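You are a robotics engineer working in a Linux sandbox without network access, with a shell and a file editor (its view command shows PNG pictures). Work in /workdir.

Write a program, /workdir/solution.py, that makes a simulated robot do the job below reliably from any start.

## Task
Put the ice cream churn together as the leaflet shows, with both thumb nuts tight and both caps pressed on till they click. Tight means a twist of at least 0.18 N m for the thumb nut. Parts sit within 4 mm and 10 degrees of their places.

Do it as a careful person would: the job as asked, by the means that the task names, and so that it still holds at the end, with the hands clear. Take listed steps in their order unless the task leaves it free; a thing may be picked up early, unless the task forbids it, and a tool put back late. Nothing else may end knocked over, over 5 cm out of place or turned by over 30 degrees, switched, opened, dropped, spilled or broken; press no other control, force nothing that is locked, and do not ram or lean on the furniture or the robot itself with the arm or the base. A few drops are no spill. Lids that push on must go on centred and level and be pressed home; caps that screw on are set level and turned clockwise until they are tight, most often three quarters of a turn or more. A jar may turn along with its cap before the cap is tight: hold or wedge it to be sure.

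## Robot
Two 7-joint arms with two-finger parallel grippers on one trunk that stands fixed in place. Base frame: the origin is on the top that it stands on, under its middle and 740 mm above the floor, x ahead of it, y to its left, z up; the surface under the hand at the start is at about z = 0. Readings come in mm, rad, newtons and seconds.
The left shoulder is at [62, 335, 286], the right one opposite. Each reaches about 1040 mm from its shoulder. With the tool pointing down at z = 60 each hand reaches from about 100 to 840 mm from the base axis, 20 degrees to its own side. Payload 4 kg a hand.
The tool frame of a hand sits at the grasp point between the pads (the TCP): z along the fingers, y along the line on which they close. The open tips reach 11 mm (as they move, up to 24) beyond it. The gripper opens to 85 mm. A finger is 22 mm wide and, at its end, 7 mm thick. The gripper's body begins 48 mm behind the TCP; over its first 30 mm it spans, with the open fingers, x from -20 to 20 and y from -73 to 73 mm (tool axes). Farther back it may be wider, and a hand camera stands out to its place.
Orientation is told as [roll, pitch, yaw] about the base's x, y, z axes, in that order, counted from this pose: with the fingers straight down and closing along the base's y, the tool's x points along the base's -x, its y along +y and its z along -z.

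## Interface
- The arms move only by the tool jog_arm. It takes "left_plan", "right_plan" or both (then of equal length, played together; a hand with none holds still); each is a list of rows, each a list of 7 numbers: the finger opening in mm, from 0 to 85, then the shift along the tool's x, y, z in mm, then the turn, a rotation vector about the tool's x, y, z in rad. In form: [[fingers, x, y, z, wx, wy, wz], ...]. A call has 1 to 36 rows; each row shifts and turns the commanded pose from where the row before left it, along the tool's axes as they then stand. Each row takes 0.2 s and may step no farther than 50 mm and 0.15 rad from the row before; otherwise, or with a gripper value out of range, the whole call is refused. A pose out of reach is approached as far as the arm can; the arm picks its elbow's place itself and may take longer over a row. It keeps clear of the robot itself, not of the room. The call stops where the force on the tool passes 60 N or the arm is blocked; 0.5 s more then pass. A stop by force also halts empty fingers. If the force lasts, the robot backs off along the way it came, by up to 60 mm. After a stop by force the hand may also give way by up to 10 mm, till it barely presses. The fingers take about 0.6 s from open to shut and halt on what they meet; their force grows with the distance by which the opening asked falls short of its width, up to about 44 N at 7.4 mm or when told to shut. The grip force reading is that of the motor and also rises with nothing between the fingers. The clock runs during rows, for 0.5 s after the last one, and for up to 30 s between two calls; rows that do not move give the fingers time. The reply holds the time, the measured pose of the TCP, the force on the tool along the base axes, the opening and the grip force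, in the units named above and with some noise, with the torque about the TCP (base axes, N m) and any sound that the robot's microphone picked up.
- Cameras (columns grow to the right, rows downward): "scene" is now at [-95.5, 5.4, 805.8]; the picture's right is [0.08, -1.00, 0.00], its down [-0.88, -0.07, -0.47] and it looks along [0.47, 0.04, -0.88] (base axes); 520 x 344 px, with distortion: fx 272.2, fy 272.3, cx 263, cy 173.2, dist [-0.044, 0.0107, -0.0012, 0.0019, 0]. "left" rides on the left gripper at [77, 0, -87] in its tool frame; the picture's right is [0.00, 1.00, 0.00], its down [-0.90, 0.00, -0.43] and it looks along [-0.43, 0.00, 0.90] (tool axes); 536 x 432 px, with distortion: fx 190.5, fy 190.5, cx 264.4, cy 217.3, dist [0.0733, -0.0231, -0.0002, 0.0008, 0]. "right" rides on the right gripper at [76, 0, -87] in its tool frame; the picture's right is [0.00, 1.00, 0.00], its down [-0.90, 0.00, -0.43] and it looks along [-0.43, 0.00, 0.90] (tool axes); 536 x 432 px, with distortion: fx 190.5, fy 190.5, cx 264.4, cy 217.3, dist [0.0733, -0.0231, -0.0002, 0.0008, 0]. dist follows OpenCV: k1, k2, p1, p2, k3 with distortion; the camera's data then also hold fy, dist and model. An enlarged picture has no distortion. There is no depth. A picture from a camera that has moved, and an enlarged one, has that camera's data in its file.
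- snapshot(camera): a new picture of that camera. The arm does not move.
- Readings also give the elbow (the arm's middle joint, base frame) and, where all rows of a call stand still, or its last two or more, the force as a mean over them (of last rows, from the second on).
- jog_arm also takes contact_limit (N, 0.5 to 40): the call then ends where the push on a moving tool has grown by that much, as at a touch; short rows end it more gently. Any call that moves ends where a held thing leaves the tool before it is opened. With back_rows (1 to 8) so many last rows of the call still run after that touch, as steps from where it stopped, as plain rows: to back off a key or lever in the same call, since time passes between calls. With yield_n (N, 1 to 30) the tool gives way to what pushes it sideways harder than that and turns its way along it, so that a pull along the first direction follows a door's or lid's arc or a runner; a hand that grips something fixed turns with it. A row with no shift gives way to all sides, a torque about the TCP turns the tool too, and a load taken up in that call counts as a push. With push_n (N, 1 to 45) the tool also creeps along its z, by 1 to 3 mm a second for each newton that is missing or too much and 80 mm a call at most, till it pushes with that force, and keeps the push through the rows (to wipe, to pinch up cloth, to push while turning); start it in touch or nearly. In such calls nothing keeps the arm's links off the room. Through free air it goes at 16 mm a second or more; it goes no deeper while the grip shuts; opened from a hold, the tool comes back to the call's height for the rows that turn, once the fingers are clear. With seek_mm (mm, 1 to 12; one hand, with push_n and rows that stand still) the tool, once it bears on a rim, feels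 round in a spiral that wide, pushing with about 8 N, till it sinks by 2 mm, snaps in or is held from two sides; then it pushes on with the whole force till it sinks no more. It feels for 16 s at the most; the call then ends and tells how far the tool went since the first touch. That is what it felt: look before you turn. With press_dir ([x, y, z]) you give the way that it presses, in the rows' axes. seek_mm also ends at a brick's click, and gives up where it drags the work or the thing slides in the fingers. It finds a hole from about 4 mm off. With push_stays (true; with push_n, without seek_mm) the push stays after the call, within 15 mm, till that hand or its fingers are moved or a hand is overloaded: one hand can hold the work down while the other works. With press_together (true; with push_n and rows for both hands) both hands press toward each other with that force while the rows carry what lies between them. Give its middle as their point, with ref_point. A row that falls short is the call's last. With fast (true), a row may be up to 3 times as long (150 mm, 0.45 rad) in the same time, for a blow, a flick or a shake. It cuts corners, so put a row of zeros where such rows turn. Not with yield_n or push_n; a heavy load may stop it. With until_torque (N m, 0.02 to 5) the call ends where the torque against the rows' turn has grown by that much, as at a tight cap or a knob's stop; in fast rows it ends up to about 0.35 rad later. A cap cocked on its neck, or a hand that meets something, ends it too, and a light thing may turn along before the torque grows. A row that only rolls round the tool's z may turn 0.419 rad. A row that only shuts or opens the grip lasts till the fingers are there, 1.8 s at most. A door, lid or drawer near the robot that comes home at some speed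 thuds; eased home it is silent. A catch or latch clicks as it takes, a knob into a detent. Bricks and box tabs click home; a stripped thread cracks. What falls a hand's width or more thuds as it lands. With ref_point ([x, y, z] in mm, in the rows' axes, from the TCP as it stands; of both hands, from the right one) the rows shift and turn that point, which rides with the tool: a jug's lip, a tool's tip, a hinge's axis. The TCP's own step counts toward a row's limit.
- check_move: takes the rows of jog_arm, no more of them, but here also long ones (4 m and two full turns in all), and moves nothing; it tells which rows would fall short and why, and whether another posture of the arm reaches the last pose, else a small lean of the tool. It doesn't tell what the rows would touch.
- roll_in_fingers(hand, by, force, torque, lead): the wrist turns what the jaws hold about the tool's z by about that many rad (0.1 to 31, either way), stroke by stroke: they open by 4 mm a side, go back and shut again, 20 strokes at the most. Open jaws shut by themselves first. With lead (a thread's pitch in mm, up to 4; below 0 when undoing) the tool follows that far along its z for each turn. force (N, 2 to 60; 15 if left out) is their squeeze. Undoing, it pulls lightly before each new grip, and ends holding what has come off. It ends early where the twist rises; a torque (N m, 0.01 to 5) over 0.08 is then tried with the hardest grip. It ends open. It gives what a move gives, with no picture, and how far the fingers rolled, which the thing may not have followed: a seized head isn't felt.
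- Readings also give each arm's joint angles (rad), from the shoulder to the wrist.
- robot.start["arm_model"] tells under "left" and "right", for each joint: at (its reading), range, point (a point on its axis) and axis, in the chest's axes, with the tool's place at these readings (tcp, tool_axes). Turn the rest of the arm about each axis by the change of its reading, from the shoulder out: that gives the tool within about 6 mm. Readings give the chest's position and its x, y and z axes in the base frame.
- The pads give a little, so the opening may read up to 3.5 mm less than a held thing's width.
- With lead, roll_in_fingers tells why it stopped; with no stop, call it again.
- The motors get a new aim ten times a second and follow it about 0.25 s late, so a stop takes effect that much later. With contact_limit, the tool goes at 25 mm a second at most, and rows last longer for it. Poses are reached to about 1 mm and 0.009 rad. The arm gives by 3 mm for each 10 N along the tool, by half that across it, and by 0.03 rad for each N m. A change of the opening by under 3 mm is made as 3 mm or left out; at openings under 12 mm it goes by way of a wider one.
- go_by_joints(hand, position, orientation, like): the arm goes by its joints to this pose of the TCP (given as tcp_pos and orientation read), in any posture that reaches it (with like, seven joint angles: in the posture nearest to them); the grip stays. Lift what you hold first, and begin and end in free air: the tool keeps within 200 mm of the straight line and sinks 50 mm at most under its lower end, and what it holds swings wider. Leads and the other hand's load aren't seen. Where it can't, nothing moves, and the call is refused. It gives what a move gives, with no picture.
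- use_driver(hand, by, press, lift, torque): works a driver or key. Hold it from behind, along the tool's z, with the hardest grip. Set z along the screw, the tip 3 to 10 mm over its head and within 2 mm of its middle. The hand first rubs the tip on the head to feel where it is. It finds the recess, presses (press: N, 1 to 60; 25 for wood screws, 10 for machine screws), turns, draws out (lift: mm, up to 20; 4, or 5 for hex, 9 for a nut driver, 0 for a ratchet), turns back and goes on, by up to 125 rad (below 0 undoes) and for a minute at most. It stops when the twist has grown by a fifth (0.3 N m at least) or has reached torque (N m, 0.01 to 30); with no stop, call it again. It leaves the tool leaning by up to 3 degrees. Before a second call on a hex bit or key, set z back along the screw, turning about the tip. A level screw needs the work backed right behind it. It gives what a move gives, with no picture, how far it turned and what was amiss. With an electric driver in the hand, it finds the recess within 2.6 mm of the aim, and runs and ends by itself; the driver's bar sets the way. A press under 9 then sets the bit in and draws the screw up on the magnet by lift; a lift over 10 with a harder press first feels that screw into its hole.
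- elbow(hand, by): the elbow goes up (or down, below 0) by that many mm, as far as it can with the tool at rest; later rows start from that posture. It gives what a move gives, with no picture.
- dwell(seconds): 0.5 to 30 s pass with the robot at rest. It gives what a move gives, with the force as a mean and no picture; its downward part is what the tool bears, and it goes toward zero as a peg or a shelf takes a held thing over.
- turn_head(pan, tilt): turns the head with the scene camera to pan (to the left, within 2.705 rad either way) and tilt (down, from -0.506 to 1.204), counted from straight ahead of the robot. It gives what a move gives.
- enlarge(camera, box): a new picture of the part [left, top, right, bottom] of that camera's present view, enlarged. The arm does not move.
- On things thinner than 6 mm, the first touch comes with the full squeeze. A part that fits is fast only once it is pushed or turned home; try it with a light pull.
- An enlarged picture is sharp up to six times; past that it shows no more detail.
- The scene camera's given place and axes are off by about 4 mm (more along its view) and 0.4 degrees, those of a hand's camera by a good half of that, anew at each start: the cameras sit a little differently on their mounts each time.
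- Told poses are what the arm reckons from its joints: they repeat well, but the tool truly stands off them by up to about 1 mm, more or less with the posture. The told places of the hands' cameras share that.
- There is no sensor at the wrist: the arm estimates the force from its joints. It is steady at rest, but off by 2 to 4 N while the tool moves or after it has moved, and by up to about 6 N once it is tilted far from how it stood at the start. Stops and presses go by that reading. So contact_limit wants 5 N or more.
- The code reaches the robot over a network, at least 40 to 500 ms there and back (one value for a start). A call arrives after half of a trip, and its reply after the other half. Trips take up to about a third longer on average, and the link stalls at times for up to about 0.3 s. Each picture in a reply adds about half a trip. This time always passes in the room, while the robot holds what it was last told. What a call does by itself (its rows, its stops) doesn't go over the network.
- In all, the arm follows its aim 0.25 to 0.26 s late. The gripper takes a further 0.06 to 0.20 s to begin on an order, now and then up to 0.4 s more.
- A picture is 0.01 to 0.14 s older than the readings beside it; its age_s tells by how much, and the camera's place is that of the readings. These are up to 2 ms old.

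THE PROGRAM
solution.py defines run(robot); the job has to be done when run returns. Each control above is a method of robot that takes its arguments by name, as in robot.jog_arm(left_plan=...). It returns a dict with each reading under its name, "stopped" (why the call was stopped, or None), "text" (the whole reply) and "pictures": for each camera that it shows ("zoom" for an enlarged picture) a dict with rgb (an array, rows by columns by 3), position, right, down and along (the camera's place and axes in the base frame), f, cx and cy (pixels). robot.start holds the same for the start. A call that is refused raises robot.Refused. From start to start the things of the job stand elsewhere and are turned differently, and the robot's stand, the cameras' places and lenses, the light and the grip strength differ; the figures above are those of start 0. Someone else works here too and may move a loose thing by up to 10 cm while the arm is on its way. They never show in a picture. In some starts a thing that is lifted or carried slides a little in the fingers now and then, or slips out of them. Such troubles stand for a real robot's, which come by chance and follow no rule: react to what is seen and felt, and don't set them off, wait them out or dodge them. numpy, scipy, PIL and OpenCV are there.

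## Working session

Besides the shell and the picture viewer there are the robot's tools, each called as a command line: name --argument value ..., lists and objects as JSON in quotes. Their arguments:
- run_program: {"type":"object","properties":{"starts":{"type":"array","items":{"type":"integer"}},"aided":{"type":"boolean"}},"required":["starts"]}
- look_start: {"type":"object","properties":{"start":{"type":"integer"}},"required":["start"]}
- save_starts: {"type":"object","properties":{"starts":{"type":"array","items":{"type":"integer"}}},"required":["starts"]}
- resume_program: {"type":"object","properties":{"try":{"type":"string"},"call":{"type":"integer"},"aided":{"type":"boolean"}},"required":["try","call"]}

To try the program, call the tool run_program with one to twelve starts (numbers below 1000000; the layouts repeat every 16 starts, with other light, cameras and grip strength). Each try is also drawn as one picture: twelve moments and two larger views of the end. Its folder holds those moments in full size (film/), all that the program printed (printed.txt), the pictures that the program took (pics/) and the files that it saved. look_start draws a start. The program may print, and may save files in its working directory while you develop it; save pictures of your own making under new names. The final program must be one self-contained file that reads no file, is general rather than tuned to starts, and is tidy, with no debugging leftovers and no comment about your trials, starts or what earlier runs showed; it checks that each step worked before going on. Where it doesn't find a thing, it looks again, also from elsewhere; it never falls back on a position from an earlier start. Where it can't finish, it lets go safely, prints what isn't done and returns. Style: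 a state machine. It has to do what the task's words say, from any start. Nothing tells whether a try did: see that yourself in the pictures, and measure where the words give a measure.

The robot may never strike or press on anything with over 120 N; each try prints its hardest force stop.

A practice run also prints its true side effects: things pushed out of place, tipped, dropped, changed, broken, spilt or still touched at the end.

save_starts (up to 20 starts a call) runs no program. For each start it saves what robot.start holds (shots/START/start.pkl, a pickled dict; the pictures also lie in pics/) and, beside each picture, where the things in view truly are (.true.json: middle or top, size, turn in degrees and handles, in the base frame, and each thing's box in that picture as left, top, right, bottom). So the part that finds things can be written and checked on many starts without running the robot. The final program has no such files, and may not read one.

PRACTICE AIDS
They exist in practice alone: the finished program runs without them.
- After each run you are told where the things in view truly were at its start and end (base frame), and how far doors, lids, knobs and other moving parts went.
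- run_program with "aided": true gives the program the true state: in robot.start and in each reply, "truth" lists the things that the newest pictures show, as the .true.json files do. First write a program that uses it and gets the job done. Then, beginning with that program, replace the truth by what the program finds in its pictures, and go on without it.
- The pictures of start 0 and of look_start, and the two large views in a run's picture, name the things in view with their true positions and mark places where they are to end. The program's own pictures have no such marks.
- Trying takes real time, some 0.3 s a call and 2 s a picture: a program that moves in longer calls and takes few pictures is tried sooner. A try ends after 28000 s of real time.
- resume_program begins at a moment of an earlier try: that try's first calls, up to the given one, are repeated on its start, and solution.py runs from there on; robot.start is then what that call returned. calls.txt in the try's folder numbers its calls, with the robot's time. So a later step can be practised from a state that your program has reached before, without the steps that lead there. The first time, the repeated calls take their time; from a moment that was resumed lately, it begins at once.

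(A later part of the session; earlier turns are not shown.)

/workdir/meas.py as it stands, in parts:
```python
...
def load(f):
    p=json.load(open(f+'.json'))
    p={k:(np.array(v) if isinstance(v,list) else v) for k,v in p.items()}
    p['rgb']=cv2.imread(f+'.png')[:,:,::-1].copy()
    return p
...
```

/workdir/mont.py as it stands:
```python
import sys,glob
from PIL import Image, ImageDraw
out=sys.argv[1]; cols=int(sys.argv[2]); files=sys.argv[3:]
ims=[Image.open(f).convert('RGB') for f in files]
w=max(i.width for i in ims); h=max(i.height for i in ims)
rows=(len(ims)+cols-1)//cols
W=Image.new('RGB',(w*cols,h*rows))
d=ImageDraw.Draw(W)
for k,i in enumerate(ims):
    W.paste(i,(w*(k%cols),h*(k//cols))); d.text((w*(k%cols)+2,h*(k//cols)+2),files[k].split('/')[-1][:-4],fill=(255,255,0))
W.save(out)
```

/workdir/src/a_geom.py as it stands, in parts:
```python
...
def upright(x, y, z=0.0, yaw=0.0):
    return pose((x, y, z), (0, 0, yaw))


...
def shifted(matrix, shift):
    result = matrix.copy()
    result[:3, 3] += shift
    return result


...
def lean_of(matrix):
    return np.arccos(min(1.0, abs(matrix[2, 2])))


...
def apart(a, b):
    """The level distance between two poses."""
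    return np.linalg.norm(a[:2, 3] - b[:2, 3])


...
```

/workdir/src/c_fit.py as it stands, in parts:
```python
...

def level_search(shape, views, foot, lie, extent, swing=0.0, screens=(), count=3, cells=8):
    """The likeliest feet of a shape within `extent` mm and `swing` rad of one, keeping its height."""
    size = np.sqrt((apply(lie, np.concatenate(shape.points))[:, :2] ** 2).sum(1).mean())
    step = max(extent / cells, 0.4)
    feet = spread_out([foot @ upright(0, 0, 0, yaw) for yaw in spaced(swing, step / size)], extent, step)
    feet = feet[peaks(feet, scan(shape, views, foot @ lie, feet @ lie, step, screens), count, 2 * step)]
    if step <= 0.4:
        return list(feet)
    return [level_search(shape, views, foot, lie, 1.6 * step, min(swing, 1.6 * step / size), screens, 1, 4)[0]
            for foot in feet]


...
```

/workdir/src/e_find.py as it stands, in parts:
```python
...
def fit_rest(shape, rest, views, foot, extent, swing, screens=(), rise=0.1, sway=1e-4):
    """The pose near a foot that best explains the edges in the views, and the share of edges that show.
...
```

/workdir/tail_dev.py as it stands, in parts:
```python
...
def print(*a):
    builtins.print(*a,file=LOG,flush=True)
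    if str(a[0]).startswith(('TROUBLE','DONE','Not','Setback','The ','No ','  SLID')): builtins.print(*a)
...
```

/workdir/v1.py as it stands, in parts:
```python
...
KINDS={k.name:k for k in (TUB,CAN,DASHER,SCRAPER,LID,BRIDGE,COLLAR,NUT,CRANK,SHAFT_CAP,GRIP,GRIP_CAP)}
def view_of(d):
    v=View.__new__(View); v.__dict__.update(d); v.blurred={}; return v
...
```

```bash
cd /workdir && cut -c1-200 runs/038_start40/log.txt | grep -n "" | sed -n '38,200p'
```

```text
38:[15] locate scraper 0.49 at [130.1 150.6  22. ] 89.8 moved [ 3.1 -0.2  0. ] [ 0.   0.  -0.2] | true-mine [-0.1 -0.6  0.5] yaw -90.0 tilt 0 z [22.0, 79.0]
39:PLAN scraper right effort 11.0 rest 0 polar [  1.41 485.01  88.54   0.15  -0.  ] spot (0, array([296.,  21.]), array([  0.97, 425.2 ,  66.54,   0.92,   0.  ])) call 230 t 292.2
40:[16] locate scraper 0.57 at [130.2 150.9  22. ] 89.4 moved [ 0.3 -0.1 -0. ] [ 0.   0.  -0.4] | true-mine [-0.2 -0.9  0.5] yaw -90.0 tilt 0 z [22.0, 79.0]
41:[17] locate scraper 0.57 at [130.2 151.   22. ] 89.3 moved [0.1 0.  0. ] [ 0.  -0.  -0.1] | true-mine [-0.2 -1.   0.5] yaw -90.0 tilt 0 z [22.0, 79.0]
42:gap 11.9 force [ 0.6 -1.6 -0.1] tool [0.03 0.25 0.63]
43:[18] held scraper 0.56 at [130.  150.7  22. ] 89.5 moved [-0.2 -0.2  0. ] [-0.5 -0.1 -0.1] | true-mine [ 0.1 -0.8  0.5] yaw -90.0 tilt 0 z [22.0, 79.0]
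44:[19] held scraper 0.64 at [295.8  20.2  38.8] 107.9 moved [-0.2  0.  -0.9] [ 0.1 -0.5 -0. ] | true-mine [-0.8 -0.   0.7] yaw -72.0 tilt 0 z [40.0, 97.0]
45:PLAN scraper left effort 5.6 rest 0 polar [ -0.93 387.38  66.54  -0.32   0.  ] spot None call 249 t 318.4
46:found scraper rest 0 [294.3  20.2   0. ] -72 | true-mine [-0.3 -0.2  0.5] yaw -72.0 tilt 0 z [0.0, 57.0] call 257
47:[20] locate scraper 0.68 at [294.2  20.3  -0. ] -72.1 moved [-0.1 -0.  -0. ] [0.  0.  0.1] | true-mine [-0.2 -0.3  0.5] yaw -72.0 tilt 0 z [0.0, 57.0]
48:[21] locate scraper 0.63 at [294.3  20.2  -0. ] -71.6 moved [ 0.1  0.  -0. ] [0.  0.  0.4] | true-mine [-0.3 -0.2  0.5] yaw -72.0 tilt 0 z [0.0, 57.0]
49:gap 11.9 force [1.5 0.  0.3] tool [-0.47  0.22 -0.74]
50:[22] held scraper 0.66 at [294.4  20.1  -0. ] -71.8 moved [ 0.1  0.3 -0. ] [ 0.1  0.2 -0. ] | true-mine [-0.2 -0.   0.5] yaw -72.0 tilt 1 z [0.0, 57.0]
51:[23] locate dasher 0.74 at [ 209.6 -209.9   16. ] -90.3 moved [0.4 0.4 0. ] [ 0.2 -0.5 -0.2] | true-mine [-0.3  0.2  0. ] yaw -90.0 tilt 0 z [16.0, 183.0]
52:[24] held scraper 0.61 at [ 244.1 -210.8  141. ] -90.0 moved [-0.  0. -0.] [0.3 0.1 0. ] | true-mine [ 0.1 -0.1  0.5] yaw -90.0 tilt 0 z [141.0, 198.0]
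53:[25] held scraper 0.68 at [ 209.  -241.4  106.1] -90.5 moved [0.4 0.  0.4] [ 0.1 -0.1  0. ] | true-mine [ 0.2  0.4 -0.6] yaw -91.0 tilt 0 z [106.0, 163.0]
54:  down True off seat [-0.6  0.1  0. ] force [ 0.9 -0.6  1.4]
55:[26] seated scraper 0.85 at [ 208.9 -241.5   51.4] -91.0 moved [ 0.3 -0.1  1.1] [ 0.8 -0.  -0.6] | true-mine [-0.5  0.5 -1.9] yaw -91.0 tilt 0 z [50.0, 107.0]
56:PLAN scraper right effort 10.0 rest 0 polar [  1.54 476.19  88.54   0.03  -0.  ] spot None call 289 t 392.5
57:[27] locate scraper 0.61 at [ 69.9 150.8  22. ] 89.7 moved [ 3.4 -0.   0. ] [-0.   0.  -0.4] | true-mine [ 0.1 -0.8  0.5] yaw -90.0 tilt 0 z [22.0, 79.0]
58:PLAN scraper right effort 9.5 rest 0 polar [  1.54 479.59  88.54   0.03  -0.  ] spot None call 299 t 423.1
59:[28] locate scraper 0.64 at [ 70.2 150.7  22. ] 90.1 moved [-0.1 -0.2 -0. ] [0.  0.  0.4] | true-mine [-0.2 -0.7  0.5] yaw -90.0 tilt 0 z [22.0, 79.0]
60:[29] locate scraper 0.6 at [ 69.9 150.7  22. ] 89.2 moved [-0.   0.2 -0. ] [ 0.   0.  -0.9] | true-mine [ 0.1 -0.7  0.5] yaw -90.0 tilt 0 z [22.0, 79.0]
61:gap 11.9 force [-0.2 -0.6  1.5] tool [ 0.21 -0.11  0.99]
62:[30] held scraper 0.53 at [ 69.9 151.   22. ] 89.1 moved [ 0.3  0.1 -0. ] [0.  0.1 0. ] | true-mine [ 0.1 -1.2  0.5] yaw -90.0 tilt 0 z [22.0, 79.0]
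63:[31] locate dasher 0.66 at [ 209.6 -208.7   16. ] -92.5 moved [-1.2 -0.   0. ] [-0.2  0.7 -2.1] | true-mine [-0.5 -0.   0. ] yaw -92.0 tilt 0 z [16.0, 183.0]
64:[32] held scraper 0.55 at [ 264.8 -147.3  143.8] -90.0 moved [0.1 0.  0.5] [-0.   0.5  0. ] | true-mine [-0.7  0.4 -0.3] yaw 90.0 tilt 0 z [143.0, 200.0]
65:[33] held scraper 0.6 at [ 210.7 -177.7  106.8] -92.4 moved [0.4 0.  0.5] [-0.  -0.1  0. ] | true-mine [-0.8  0.6 -0.3] yaw 88.0 tilt 1 z [106.0, 163.0]
66:[34] held scraper 0.3 at [ 210.6 -177.    76.1] -92.4 moved [-0.3  0.1  0.1] [-0.   0.4  0. ] | true-mine [-0.7  1.1 -0.6] yaw 88.0 tilt 1 z [75.0, 132.0]
67:  down True off seat [-0.2 -0.  26.1] force [ 0.6 -0.1 -0.6]
68:[35] held scraper 0.24 at [ 210.8 -176.7   76.2] -92.4 moved [-0.1  0.   0. ] [-0.   0.2  0. ] | true-mine [-0.9  0.9 -0.7] yaw 88.0 tilt 1 z [75.0, 132.0]
69:  down True off seat [-0.1  0.3 26.1] force [ 0.2 -0.4 -0.3]
70:The scraper did not go in.
71:[36] locate dasher 0.71 at [ 210.7 -209.1   16. ] -91.1 moved [0.3 1.1 0. ] [0.4 0.  1.3] | true-mine [-1.   0.3  0. ] yaw -91.0 tilt 0 z [16.0, 183.0]
72:[37] held scraper 0.55 at [ 267.2 -150.   141.4] -92.4 moved [ 0.1 -0.3 -0.5] [-0.1 -0.4 -0. ] | true-mine [-0.1  0.8  0.1] yaw 88.0 tilt 1 z [141.0, 198.0]
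73:[38] held scraper 0.65 at [ 210.8 -178.   106.7] -91.1 moved [0.6 0.  0.8] [ 0.  -0.1  0. ] | true-mine [-0.7  1.  -1.2] yaw 89.0 tilt 0 z [105.0, 162.0]
74:  SLID scraper 0.2 0.10715570420636904 0.38570246102584826 [ 0.13 -4.64  3.53]
75:[39] held scraper 0.39 at [ 211.7 -180.9   79.9] -91.1 moved [4.3 0.2 3.6] [ -0.1 -12.7  -0. ] | true-mine [-0.7 -1.4 -3.7] yaw 89.0 tilt 1 z [75.0, 132.0]
76:  down True off seat [ 1.  -3.6 29.8] force [ 2.   0.  -1.1]
77:  SLID scraper 0.2 0.20270264107890587 0.29196964513111445 [-0.04 -1.75  1.48]
78:[40] held scraper 0.29 at [ 211.5 -182.9   81.3] -91.2 moved [ 2.  -0.   1.1] [ 0.1 -0.6 -0. ] | true-mine [-0.5  0.3 -5.1] yaw 89.0 tilt 1 z [75.0, 132.0]
79:  down True off seat [ 0.9 -5.6 31.3] force [ 1.7  1.  -0.5]
80:The scraper did not go in.
81:[41] locate dasher 0.63 at [ 209.9 -209.4   16. ] -92.0 moved [ 0.4 -0.7  0. ] [-0.3 -0.1 -0.9] | true-mine [-0.7 -0.4  0. ] yaw -92.0 tilt 0 z [16.0, 183.0]
82:  SLID scraper 0.2 0.2524406862661477 0.5186967576214373 [ 0.31  9.59 -6.19]
83:[42] held scraper 0.52 at [ 266.  -139.9  135.7] -91.2 moved [-9.3  0.1 -6.3] [ 0.2 12.2 -0. ] | true-mine [-0.8 -1.   1.4] yaw 89.0 tilt 13 z [135.0, 196.0]
84:  SLID scraper 0.2 0.5339831543204376 0.6371105641527961 [-0.33 -1.97  3.25]
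85:[43] held scraper 0.64 at [ 210.3 -179.2  108.8] -92.3 moved [ 2.  -0.3  3.2] [-0.1  0.7  0. ] | true-mine [-0.4  1.5 -1.3] yaw 88.0 tilt 1 z [107.0, 165.0]
86:[44] held scraper 0.34 at [ 211.1 -178.    75.9] -92.3 moved [-0.2  0.1  0.1] [-0.   0.3  0. ] | true-mine [-0.9  1.2 -1.4] yaw 88.0 tilt 0 z [74.0, 132.0]
87:  down True off seat [ 0.2 -0.4 25.9] force [ 0.5 -0.9  1.5]
88:  down True off seat [-0.2 -0.7  1.5] force [-0.8 -0.5 -1. ]
89:[45] seated scraper 0.43 at [ 210.7 -176.5   57.8] -91.1 moved [-1.  -0.2  7.8] [1.1 0.  0.9] | true-mine [-1.1  0.5 -7.3] yaw 89.0 tilt 0 z [50.0, 107.0]
90:[46] seated scraper 0.74 at [ 209.7 -175.1   50.8] -90.4 moved [-2.5 -1.2  0.8] [0.  0.4 1.7] | true-mine [-0.7 -0.7 -0.3] yaw 89.0 tilt 0 z [50.0, 107.0]
91:PLAN lid left effort 3.6 rest 0 polar [ -1.32 325.8   36.15   0.8    0.  ] spot None call 391 t 555.9
92:[47] locate lid 0.75 at [142.5  20.3  -0. ] -30.0 moved [-1.9  1.9 -0. ] [-0.  0.  0.] | true-mine [-0.5 -0.3  0.5] yaw 92.0 tilt 0 z [0.0, 25.0]
93:[48] locate lid 0.68 at [142.2  20.3   0. ] -30.0 moved [-0.3 -0.2  0. ] [-0.  0. -0.] | true-mine [-0.2 -0.3  0.5] yaw 92.0 tilt 0 z [0.0, 25.0]
94:gap 29.6 force [ 1.4 -1.2  0.9] tool [0.02 0.17 0.14]
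95:[49] held lid 0.57 at [142.3  20.6   0. ] -30.1 moved [-0.  -0.1  0. ] [-0.1  1.  -0. ] | true-mine [ 0.6 -0.5  0.5] yaw 92.0 tilt 0 z [0.0, 25.0]
96:[50] locate dasher 0.7 at [ 208.4 -207.6   16. ] -89.6 moved [-1.8 -1.6  0. ] [-0.2 -0.2  2.4] | true-mine [ 0.6 -0.5  0. ] yaw -90.0 tilt 0 z [16.0, 183.0]
97:  SLID lid 0.2 0.5971036665672047 0.711227666853769 [-0.09  0.64 -0.71]
98:[51] held lid 0.71 at [ 254.9 -167.7  201.9] -77.0 moved [-0.6  0.1 -0.7] [0.1 0.1 0. ] | true-mine [ 0.2 -1.3  0.6] yaw 45.0 tilt 1 z [202.0, 229.0]
99:[52] held lid 0.76 at [ 208.4 -207.1  191.8] -74.6 moved [-0.1  0.  -0.1] [ 0.1 -0.   0. ] | true-mine [ 0.6 -0.9  0.7] yaw 47.0 tilt 1 z [192.0, 219.0]
100:  down True off seat [ 0.7 -0.8  1.2] force [0.4 1.6 0.8]
101:[53] seated lid 0.72 at [ 209.5 -207.8  111.7] -74.6 moved [0.7 0.8 0.7] [ 0.1 -0.  -0. ] | true-mine [-0.4 -0.2 -0.2] yaw 47.0 tilt 0 z [111.0, 136.0]
102:PLAN bridge right effort 6.2 rest 0 polar [ -0.67 231.7   24.28  -1.    -0.2 ] spot None call 424 t 622.6
103:[54] locate bridge 0.93 at [ 238.5 -478.    -0. ] -95.9 moved [ 3.1  2.6 -0. ] [-0.  -0.  -0.5] | true-mine [-0.5  1.   0. ] yaw -96.0 tilt 0 z [0.0, 10.0]
104:PLAN bridge right effort 5.6 rest 0 polar [ -0.67 235.61  24.24  -1.    -0.2 ] spot None call 433 t 647.5
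105:[55] locate bridge 0.91 at [ 238.6 -478.1   -0.1] -95.9 moved [ 0.1  0.1 -0. ] [-0. -0.  0.] | true-mine [-0.6  1.1  0.1] yaw -96.0 tilt 0 z [0.0, 10.0]
106:[56] locate bridge 0.93 at [ 238.6 -477.9   -0.1] -95.9 moved [-0.1  0.  -0.1] [-0. -0.  0.] | true-mine [-0.6  0.9  0.1] yaw -96.0 tilt 0 z [0.0, 10.0]
107:gap 42.0 force [ 0.1 -0.5  0. ] tool [-0.23  0.3   0.27]
108:[57] held bridge 0.83 at [ 238.6 -478.1   -0.1] -95.9 moved [0.2 0.3 0. ] [ 0.  -0.  -0.1] | true-mine [-0.6  1.1  0.1] yaw -96.0 tilt 0 z [0.0, 10.0]
109:[58] locate tub 0.88 at [ 209.7 -208.2   -0.2] 89.8 moved [ 0.6 -0.7 -0.2] [-0.  -0.  -0.1] | true-mine [-0.7 -0.8  0.2] yaw -90.0 tilt 0 z [0.0, 162.0]
110:[59] held bridge 0.8 at [ 293.7 -239.4  237.4] 89.7 moved [-0.2  0.1 -0.4] [-0.  -0.2 -0. ] | true-mine [ 0.3 -0.6  0.6] yaw 90.0 tilt 0 z [237.0, 249.0]
111:[60] held bridge 0.75 at [ 209.7 -208.   172.1] 89.7 moved [-0.1 -0.  -0. ] [-0.  -0.1 -0. ] | true-mine [0.3 0.1 0.9] yaw 90.0 tilt 0 z [172.0, 183.0]
112:  down True off seat [0.1 0.1 0.2] force [-0.2 -1.1 -2. ]
113:[61] seated bridge 0.78 at [ 209.9 -208.   137.4] 89.8 moved [ 0.2 -0.2 -0.4] [ 0.   0.1 -0. ] | true-mine [ 0.1 -0.   0.6] yaw 90.0 tilt 0 z [138.0, 148.0]
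114:PLAN collar right effort 3.1 rest 0 polar [ -1.39 385.8   24.17   0.08  -0.  ] spot None call 465 t 692.5
115:[62] locate collar 0.93 at [ 130.8 -707.7   -0. ] -75.0 moved [-0.5  5.5 -0. ] [-0. -0.  0.] | true-mine [0.2 0.7 0. ] yaw -178.0 tilt 0 z [0.0, 8.0]
116:PLAN collar right effort 3.1 rest 0 polar [ -1.37 384.87  24.16   0.06  -0.  ] spot None call 470 t 702.3
117:[63] locate collar 0.9 at [ 130.9 -707.6   -0. ] -75.0 moved [-0.1  0.1 -0. ] [-0.  0.  0.] | true-mine [0.1 0.6 0. ] yaw -178.0 tilt 0 z [0.0, 8.0]
118:[64] locate collar 0.89 at [ 131.  -707.6   -0.1] -75.0 moved [ 0.   0.2 -0. ] [-0. -0.  0.] | true-mine [-0.   0.6  0.1] yaw -178.0 tilt 0 z [0.0, 8.0]
119:gap 25.5 force [ 1.  -1.5  0.7] tool [ 0.45  0.01 -0.32]
120:[65] held collar 0.69 at [ 131.8 -707.6   -0.1] -74.8 moved [ 0.2  0.3 -0. ] [ 0.  -0.1 -0. ] | true-mine [-0.8  0.6  0.1] yaw -178.0 tilt 0 z [0.0, 8.0]
121:    * 486 stopped in row 12 (right hand): the held thing left the tool; the commanded pose is now the measured one
122:Setback: the collar slipped out of the right hand.
123:found collar rest 0 [ 248.3 -618.7    0. ] 0 | true-mine [0.7 0.7 0. ] yaw -151.0 tilt 0 z [0.0, 8.0] call 494
124:PLAN collar right effort 3.4 rest 0 polar [ -0.98 347.26  24.17   0.19   0.  ] spot None call 495 t 730.6
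125:found collar rest 0 [ 249.1 -618.6    0. ] 0 | true-mine [-0.1  0.6  0. ] yaw -151.0 tilt 0 z [0.0, 8.0] call 499
126:[66] locate collar 0.89 at [ 249.1 -618.6    0. ] 0.0 moved [ 0. -0.  0.] [0. 0. 0.] | true-mine [-0.1  0.6 -0. ] yaw -151.0 tilt 0 z [0.0, 8.0]
127:PLAN collar right effort 3.4 rest 0 polar [ -0.98 347.63  24.17   0.19  -0.  ] spot None call 500 t 734.7
128:found collar rest 0 [ 249.3 -618.7    0. ] 0 | true-mine [-0.3  0.7 -0. ] yaw -151.0 tilt 0 z [0.0, 8.0] call 504
129:[67] locate collar 0.92 at [ 249.4 -618.8   -0. ] 0.0 moved [ 0.  -0.1 -0. ] [-0.  0.  0.] | true-mine [-0.4  0.8  0. ] yaw -151.0 tilt 0 z [0.0, 8.0]
130:PLAN collar right effort 3.4 rest 0 polar [ -0.98 347.92  24.15   0.19  -0.  ] spot None call 505 t 737.8
131:found collar rest 0 [ 249.3 -618.7   -0. ] 0 | true-mine [-0.3  0.7  0. ] yaw -151.0 tilt 0 z [0.0, 8.0] call 509
132:[68] locate collar 0.93 at [ 249.4 -618.8   -0. ] 0.0 moved [ 0.1 -0.1 -0. ] [-0.  0.  0.] | true-mine [-0.4  0.8  0. ] yaw -151.0 tilt 0 z [0.0, 8.0]
133:PLAN collar right effort 3.4 rest 0 polar [ -0.98 347.92  24.14   0.19  -0.  ] spot None call 510 t 740.0
134:found collar rest 0 [ 249.3 -618.7   -0. ] 0 | true-mine [-0.3  0.7  0. ] yaw -151.0 tilt 0 z [0.0, 8.0] call 514
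135:[69] locate collar 0.91 at [ 249.2 -618.7   -0. ] 0.0 moved [-0.1  0.  -0. ] [0. 0. 0.] | true-mine [-0.2  0.7  0. ] yaw -151.0 tilt 0 z [0.0, 8.0]
136:PLAN collar right effort 3.4 rest 0 polar [ -0.98 347.75  24.13   0.19  -0.  ] spot None call 515 t 743.5
137:found collar rest 0 [ 248.9 -618.5   -0. ] 0 | true-mine [0.1 0.5 0. ] yaw -151.0 tilt 0 z [0.0, 8.0] call 519
138:[70] locate collar 0.91 at [ 249.  -618.4   -0. ] 0.0 moved [ 0.  0. -0.] [-0.  0.  0.] | true-mine [0.  0.4 0. ] yaw -151.0 tilt 0 z [0.0, 8.0]
139:PLAN collar right effort 3.4 rest 0 polar [ -0.98 347.4   24.12   0.19  -0.  ] spot None call 520 t 747.1
140:found collar rest 0 [ 248.9 -618.5   -0. ] 0 | true-mine [0.1 0.5 0. ] yaw -151.0 tilt 0 z [0.0, 8.0] call 524
141:[71] locate collar 0.91 at [ 249.  -618.4   -0.1] 0.0 moved [ 0.  0. -0.] [-0.  0.  0.] | true-mine [0.  0.4 0.1] yaw -151.0 tilt 0 z [0.0, 8.0]
142:PLAN collar right effort 3.4 rest 0 polar [ -0.98 347.39  24.12   0.19  -0.  ] spot None call 525 t 749.3
143:found collar rest 0 [ 248.9 -618.4   -0.1] 0 | true-mine [0.1 0.4 0.1] yaw -151.0 tilt 0 z [0.0, 8.0] call 529
144:[72] locate collar 0.91 at [ 249.  -618.5   -0.1] 0.0 moved [ 0. -0. -0.] [-0.  0.  0.] | true-mine [0.  0.5 0.1] yaw -151.0 tilt 0 z [0.0, 8.0]
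145:PLAN collar right effort 3.4 rest 0 polar [ -0.98 347.41  24.12   0.19  -0.  ] spot None call 530 t 751.6
146:found collar rest 0 [ 248.9 -618.5   -0.1] 0 | true-mine [0.1 0.5 0.1] yaw -151.0 tilt 0 z [0.0, 8.0] call 534
147:[73] locate collar 0.92 at [ 248.9 -618.4   -0.1] 0.0 moved [-0.  0.  0.] [0. 0. 0.] | true-mine [0.1 0.4 0.1] yaw -151.0 tilt 0 z [0.0, 8.0]
148:PLAN collar right effort 3.4 rest 0 polar [ -0.98 347.37  24.12   0.19  -0.  ] spot None call 535 t 755.1
149:found collar rest 0 [ 248.9 -618.4   -0.1] 0 | true-mine [0.1 0.4 0.1] yaw -151.0 tilt 0 z [0.0, 8.0] call 539
150:[74] locate collar 0.91 at [ 248.9 -618.4   -0.1] 0.0 moved [-0.  0. -0.] [-0.  0.  0.] | true-mine [0.1 0.4 0.1] yaw -151.0 tilt 0 z [0.0, 8.0]
151:PLAN collar right effort 3.4 rest 0 polar [ -0.98 347.35  24.11   0.19  -0.  ] spot None call 540 t 758.8
152:found collar rest 0 [ 248.9 -618.5   -0.1] 0 | true-mine [0.1 0.5 0.1] yaw -151.0 tilt 0 z [0.0, 8.0] call 544
153:[75] locate collar 0.91 at [ 248.9 -618.5   -0.1] -0.0 moved [-0. -0.  0.] [ 0.  0. -0.] | true-mine [0.1 0.5 0.1] yaw -151.0 tilt 0 z [0.0, 8.0]
154:PLAN collar right effort 3.4 rest 0 polar [ -0.98 347.41  24.12   0.19  -0.  ] spot None call 545 t 761.1
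155:found collar rest 0 [ 249.  -618.5   -0.1] 0 | true-mine [0.  0.5 0.1] yaw -151.0 tilt 0 z [0.0, 8.0] call 549
156:[76] locate collar 0.9 at [ 249.  -618.5   -0.1] 0.0 moved [-0. -0. -0.] [-0.  0.  0.] | true-mine [0.  0.5 0.1] yaw -151.0 tilt 0 z [0.0, 8.0]
157:PLAN collar right effort 3.4 rest 0 polar [ -0.98 347.43  24.12   0.19  -0.  ] spot None call 550 t 764.7
158:found collar rest 0 [ 248.9 -618.5   -0.1] 0 | true-mine [0.1 0.5 0.1] yaw -151.0 tilt 0 z [0.0, 8.0] call 554
159:[77] locate collar 0.9 at [ 249.  -618.5   -0.1] -0.0 moved [0. 0. 0.] [0. 0. 0.] | true-mine [0.  0.5 0.1] yaw -151.0 tilt 0 z [0.0, 8.0]
160:PLAN collar right effort 3.4 rest 0 polar [ -0.98 347.43  24.12   0.19  -0.  ] spot None call 555 t 767.1
161:found collar rest 0 [ 248.9 -618.5   -0.1] 0 | true-mine [0.1 0.5 0.1] yaw -151.0 tilt 0 z [0.0, 8.0] call 559
162:[78] locate collar 0.92 at [ 248.9 -618.5   -0.1] -0.0 moved [-0.  0.  0.] [ 0.  0. -0.] | true-mine [0.1 0.5 0.1] yaw -151.0 tilt 0 z [0.0, 8.0]
163:PLAN collar right effort 3.4 rest 0 polar [ -0.98 347.38  24.12   0.19  -0.  ] spot None call 560 t 770.7
164:found collar rest 0 [ 248.9 -618.5   -0.1] 0 | true-mine [0.1 0.5 0.1] yaw -151.0 tilt 0 z [0.0, 8.0] call 564
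165:[79] locate collar 0.91 at [ 248.9 -618.5   -0. ] -0.0 moved [-0.  0.  0.] [0. 0. 0.] | true-mine [0.1 0.5 0. ] yaw -151.0 tilt 0 z [0.0, 8.0]
166:PLAN collar right effort 3.4 rest 0 polar [ -0.98 347.43  24.12   0.19  -0.  ] spot None call 565 t 774.3
167:found collar rest 0 [ 248.9 -618.5   -0. ] 0 | true-mine [0.1 0.5 0. ] yaw -151.0 tilt 0 z [0.0, 8.0] call 569
168:[80] locate collar 0.91 at [ 248.9 -618.5   -0.1] 0.0 moved [ 0. -0. -0.] [0. 0. 0.] | true-mine [0.1 0.5 0.1] yaw -151.0 tilt 0 z [0.0, 8.0]
169:PLAN collar right effort 3.4 rest 0 polar [ -0.98 347.45  24.12   0.19  -0.  ] spot None call 570 t 776.6
170:found collar rest 0 [ 248.9 -618.5   -0.1] 0 | true-mine [0.1 0.5 0.1] yaw -151.0 tilt 0 z [0.0, 8.0] call 574
171:[81] locate collar 0.92 at [ 248.9 -618.5   -0.1] 0.0 moved [-0. -0. -0.] [-0.  0.  0.] | true-mine [0.1 0.5 0.1] yaw -151.0 tilt 0 z [0.0, 8.0]
172:PLAN collar right effort 3.4 rest 0 polar [ -0.98 347.44  24.11   0.19  -0.  ] spot None call 575 t 779.0
173:found collar rest 0 [ 248.9 -618.4   -0.1] 0 | true-mine [0.1 0.4 0.1] yaw -151.0 tilt 0 z [0.0, 8.0] call 579
174:[82] locate collar 0.91 at [ 249.  -618.4   -0.1] -0.0 moved [ 0.1 -0.   0. ] [ 0.  0. -0.] | true-mine [0.  0.4 0.1] yaw -151.0 tilt 0 z [0.0, 8.0]
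175:PLAN collar right effort 3.4 rest 0 polar [ -0.98 347.4   24.12   0.19  -0.  ] spot None call 580 t 782.6
176:found collar rest 0 [ 248.9 -618.4   -0.1] 0 | true-mine [0.1 0.4 0.1] yaw -151.0 tilt 0 z [0.0, 8.0] call 584
177:[83] locate collar 0.91 at [ 249.  -618.4   -0. ] -0.0 moved [0. 0. 0.] [ 0.  0. -0.] | true-mine [0.  0.4 0. ] yaw -151.0 tilt 0 z [0.0, 8.0]
178:PLAN collar right effort 3.4 rest 0 polar [ -0.98 347.38  24.12   0.19  -0.  ] spot None call 585 t 784.9
179:found collar rest 0 [ 249.  -618.5   -0. ] 0 | true-mine [0.  0.5 0. ] yaw -151.0 tilt 0 z [0.0, 8.0] call 589
180:[84] locate collar 0.91 at [ 249.  -618.5   -0.1] 0.0 moved [ 0. -0. -0.] [-0.  0.  0.] | true-mine [0.  0.5 0.1] yaw -151.0 tilt 0 z [0.0, 8.0]
181:PLAN collar right effort 3.4 rest 0 polar [ -0.98 347.48  24.12   0.19  -0.  ] spot None call 590 t 788.5
182:found collar rest 0 [ 248.9 -618.4   -0.1] 0 | true-mine [0.1 0.4 0.1] yaw -151.0 tilt 0 z [0.0, 8.0] call 594
183:[85] locate collar 0.91 at [ 248.9 -618.4   -0.1] -0.0 moved [ 0.  0. -0.] [-0.  0.  0.] | true-mine [0.1 0.4 0.1] yaw -151.0 tilt 0 z [0.0, 8.0]
184:PLAN collar right effort 3.4 rest 0 polar [ -0.98 347.35  24.12   0.19  -0.  ] spot None call 595 t 790.9
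185:found collar rest 0 [ 249.  -618.5   -0.1] 0 | true-mine [0.  0.5 0.1] yaw -151.0 tilt 0 z [0.0, 8.0] call 599
186:[86] locate collar 0.92 at [ 249.  -618.5   -0.1] 0.0 moved [ 0. -0. -0.] [0. 0. 0.] | true-mine [0.  0.5 0.1] yaw -151.0 tilt 0 z [0.0, 8.0]
187:PLAN collar right effort 3.4 rest 0 polar [ -0.98 347.47  24.12   0.19  -0.  ] spot None call 600 t 794.4
188:found collar rest 0 [ 249.  -618.4   -0.1] 0 | true-mine [-0.   0.4  0.1] yaw -151.0 tilt 0 z [0.0, 8.0] call 604
189:[87] locate collar 0.92 at [ 249.  -618.4   -0.1] -0.0 moved [-0.1  0.  -0. ] [-0.  0.  0.] | true-mine [0.  0.4 0.1] yaw -151.0 tilt 0 z [0.0, 8.0]
190:PLAN collar right effort 3.4 rest 0 polar [ -0.98 347.36  24.11   0.19  -0.  ] spot None call 605 t 798.0
191:found collar rest 0 [ 248.9 -618.5   -0.1] 0 | true-mine [0.1 0.5 0.1] yaw -151.0 tilt 0 z [0.0, 8.0] call 609
192:[88] locate collar 0.92 at [ 249.  -618.5   -0.1] -0.0 moved [0. 0. 0.] [-0.  0.  0.] | true-mine [0.  0.5 0.1] yaw -151.0 tilt 0 z [0.0, 8.0]
193:PLAN collar right effort 3.4 rest 0 polar [ -0.98 347.46  24.11   0.19  -0.  ] spot None call 610 t 800.3
194:found collar rest 0 [ 248.9 -618.4   -0.1] 0 | true-mine [0.1 0.4 0.1] yaw -151.0 tilt 0 z [0.0, 8.0] call 614
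195:[89] locate collar 0.92 at [ 248.9 -618.4   -0.1] 0.0 moved [ 0.  0. -0.] [-0.  0.  0.] | true-mine [0.1 0.4 0.1] yaw -151.0 tilt 0 z [0.0, 8.0]
196:PLAN collar right effort 3.4 rest 0 polar [ -0.98 347.34  24.11   0.19  -0.  ] spot None call 615 t 804.0
197:found collar rest 0 [ 249.1 -618.5   -0.1] 0 | true-mine [-0.1  0.5  0.1] yaw -151.0 tilt 0 z [0.0, 8.0] call 619
198:[90] locate collar 0.92 at [ 249.1 -618.4   -0.1] 0.0 moved [-0.  0. -0.] [-0.  0.  0.] | true-mine [-0.1  0.4  0.1] yaw -151.0 tilt 0 z [0.0, 8.0]
199:PLAN collar right effort 3.4 rest 0 polar [ -0.98 347.45  24.1    0.19  -0.  ] spot None call 620 t 807.6
200:found collar rest 0 [ 249.  -618.5   -0.1] 0 | true-mine [-0.   0.5  0.1] yaw -151.0 tilt 0 z [0.0, 8.0] call 624
```

```bash
cd /workdir && R=runs/038_start37; S=runs/038_start40; python3 mont.py m.png 2 $R/fit008.jpg $R/fit009.jpg $S/fit034.jpg $S/fit039.jpg
```

```text
(no output)
```

View /workdir/m.png

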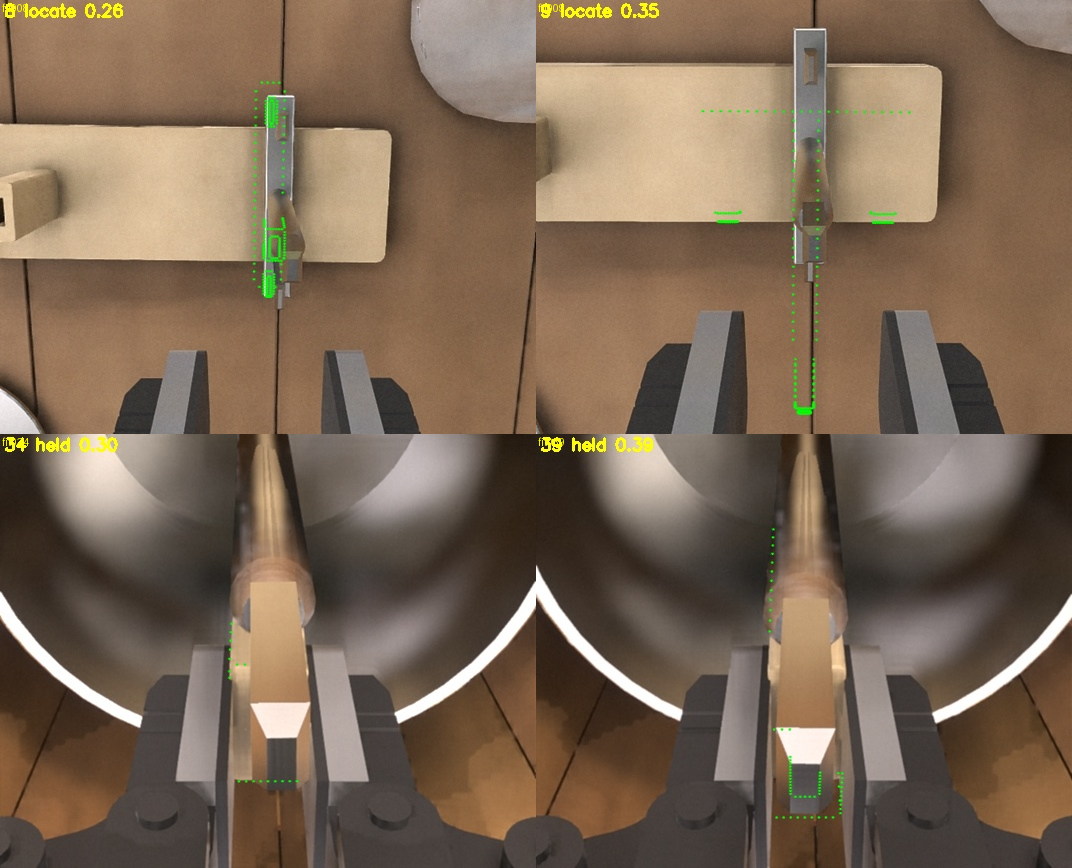

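```bash
cd /workdir && cat v1.py | head -30; cat dev.py | head -40
```

```text
from dev import *
import collections
from scipy.linalg import eigh
KINDS={k.name:k for k in (TUB,CAN,DASHER,SCRAPER,LID,BRIDGE,COLLAR,NUT,CRANK,SHAFT_CAP,GRIP,GRIP_CAP)}
def view_of(d):
    v=View.__new__(View); v.__dict__.update(d); v.blurred={}; return v
def shares(shape,place,v,screens=()):
    e=Edges(shape,place,v,screens)
    if len(e.points)<6: return 0,0
    o,c=e.offsets(1.5); c=c*(np.abs(o)<1.2); n=e.normals
    return c.sum()/max(len(c),20), eigh((n.T*c)@n,n.T@n+3*np.eye(2),eigvals_only=True)[0]
if __name__=='__main__':
  R=collections.defaultdict(list)
  for f in glob.glob('runs/030_*/records.pkl'):
    for r in pickle.load(open(f,'rb')):
        n,what,name,place,share,vd=r[:6]
        if share<0.35 or what=='seated' or (what=='locate' and place[2,3]>5 and name!='scraper'): continue
        v=view_of(vd); k=KINDS[name]
        a,b=shares(k.shape,place,v); false=[]
        for d in ((0,0,3),(3,0,0),(0,3,0),(0,0,-5)):
            p,_=settle_on_edges(k.shape,[v],shifted(place,d),(.3,.3,.3,.003,.003,.003)); 
            if np.linalg.norm((p-place)[:3,3])>2: false.append(shares(k.shape,p,v))
        R[name,what].append((a,b,*np.max(false or [(0,0)],0)))
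  for key in sorted(R):
    x=np.array(R[key]); print(f'{key[0]:11}{key[1]:7}{len(x):3}  old min/med {x[:,0].min():.2f} {np.median(x[:,0]):.2f} false med/max {np.median(x[:,2]):.2f} {x[:,2].max():.2f} | new {x[:,1].min():.2f} {np.median(x[:,1]):.2f} false {np.median(x[:,3]):.2f} {x[:,3].max():.2f}')
import json,glob,os,pickle
import numpy as np, cv2
src=''.join(open(f).read() for f in sorted(glob.glob('/workdir/src/[a-y]_*.py')))
exec(src)
def loadpic(f):
    f=f[:-4] if f.endswith('.png') else f
    p=json.load(open(f+'.json'))
    p={k:(np.array(v) if isinstance(v,list) else v) for k,v in p.items()}
    p['rgb']=cv2.imread(f+'.png')[:,:,::-1].copy()
    return p
def draw(shape,place,view,screens=(),k=1,im=None,col=(0,255,0)):
    if im is None: im=cv2.resize(view.rgb[:,:,::-1],None,fx=k,fy=k,interpolation=cv2.INTER_CUBIC)
    e=Edges(shape,place,view,screens)
    for u,v in e.pixels: cv2.circle(im,(int(((u+.5)*k-.5)*16),int(((v+.5)*k-.5)*16)),12,col,-1,cv2.LINE_AA,4)
    return im
from meas import sheet
np.set_printoptions(precision=3,suppress=True,linewidth=160)
def things(s):
    out=[]
    for c in ('scene','left','right'):
        for t in json.load(open(f'/workdir/shots/{s}/pics/000_{c}.true.json'))['things']:
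            if not any(o['name']==t['name'] and o['centre']==t['centre'] for o in out): out.append(t)
    return out
def start_of(s): return pickle.load(open(f'/workdir/shots/{s}/start.pkl','rb'))
```

```bash
cd /workdir && cat > w1.py <<'EOF'
from v1 import *
import time,sys
from multiprocessing import Pool
cases=[]
for f in sorted(glob.glob('runs/03[078]_*/records.pkl')):
    seen=set()
    for r in pickle.load(open(f,'rb')):
        n,what,name,place,share,vd=r[:6]
        if f.startswith('runs/038_start37') and n==8: place=upright(165.3,-250.5,0,-np.pi/2); share=1
        if what!='locate' or share<0.47 or name in seen or lean_of(place)>0.1 or (place[2,3]>5 and not(name=='scraper' and place[2,3]<25)) or name=='tub': continue
        seen.add(name); cases.append((f[5:16],n,name,place,vd))
def test(c):
    f,n,name,place,vd=c; k=KINDS[name]; v=view_of(vd); rng=np.random.default_rng(n)
    ref,s0=fit_rest(k.shape,k.standing,[v],place,2,0.03)
    bad=0; t=time.process_time(); worst=0
    for _ in range(4):
        st=shifted(ref@upright(0,0,0,rng.uniform(-.1,.1)),(*rng.uniform(-14,14,2),0))
        p,s=fit_rest(k.shape,k.standing,[v],st,22,0.3)
        if apart(p,ref)>1.5: bad+=1; worst=max(worst,s)
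    return f,n,name,s0,bad,worst,(time.process_time()-t)/4
if __name__=='__main__':
    with Pool(8) as P: R=P.map(test,cases)
    for r in R:
        if r[4]: print('%s %d %s true %.2f bad %d false %.2f'%r[:6])
    print(len(R),'cases; bad',sum(r[4] for r in R),'time',np.mean([r[6] for r in R]))
EOF
nproc; OMP_NUM_THREADS=1 python3 w1.py
```

```text
2
030_start22 10 dasher true 0.68 bad 2 false 0.17
038_start37 8 dasher true 0.64 bad 4 false 0.26
62 cases; bad 6 time 0.13598946100403228
```

```bash
cd /workdir && cp src/c_fit.py /tmp/c_fit.py && for v in "count=8, cells=8" "count=3, cells=14" "count=6, cells=14"; do sed "s/count=3, cells=8/$v/" /tmp/c_fit.py > src/c_fit.py; echo $v; OMP_NUM_THREADS=1 python3 w1.py; done; cp /tmp/c_fit.py src/c_fit.py
```

```text
count=8, cells=8
038_start37 8 dasher true 0.64 bad 3 false 0.28
62 cases; bad 3 time 0.2941920780201613
count=3, cells=14
62 cases; bad 0 time 0.19916161385080644
count=6, cells=14
62 cases; bad 0 time 0.267525970967742
```

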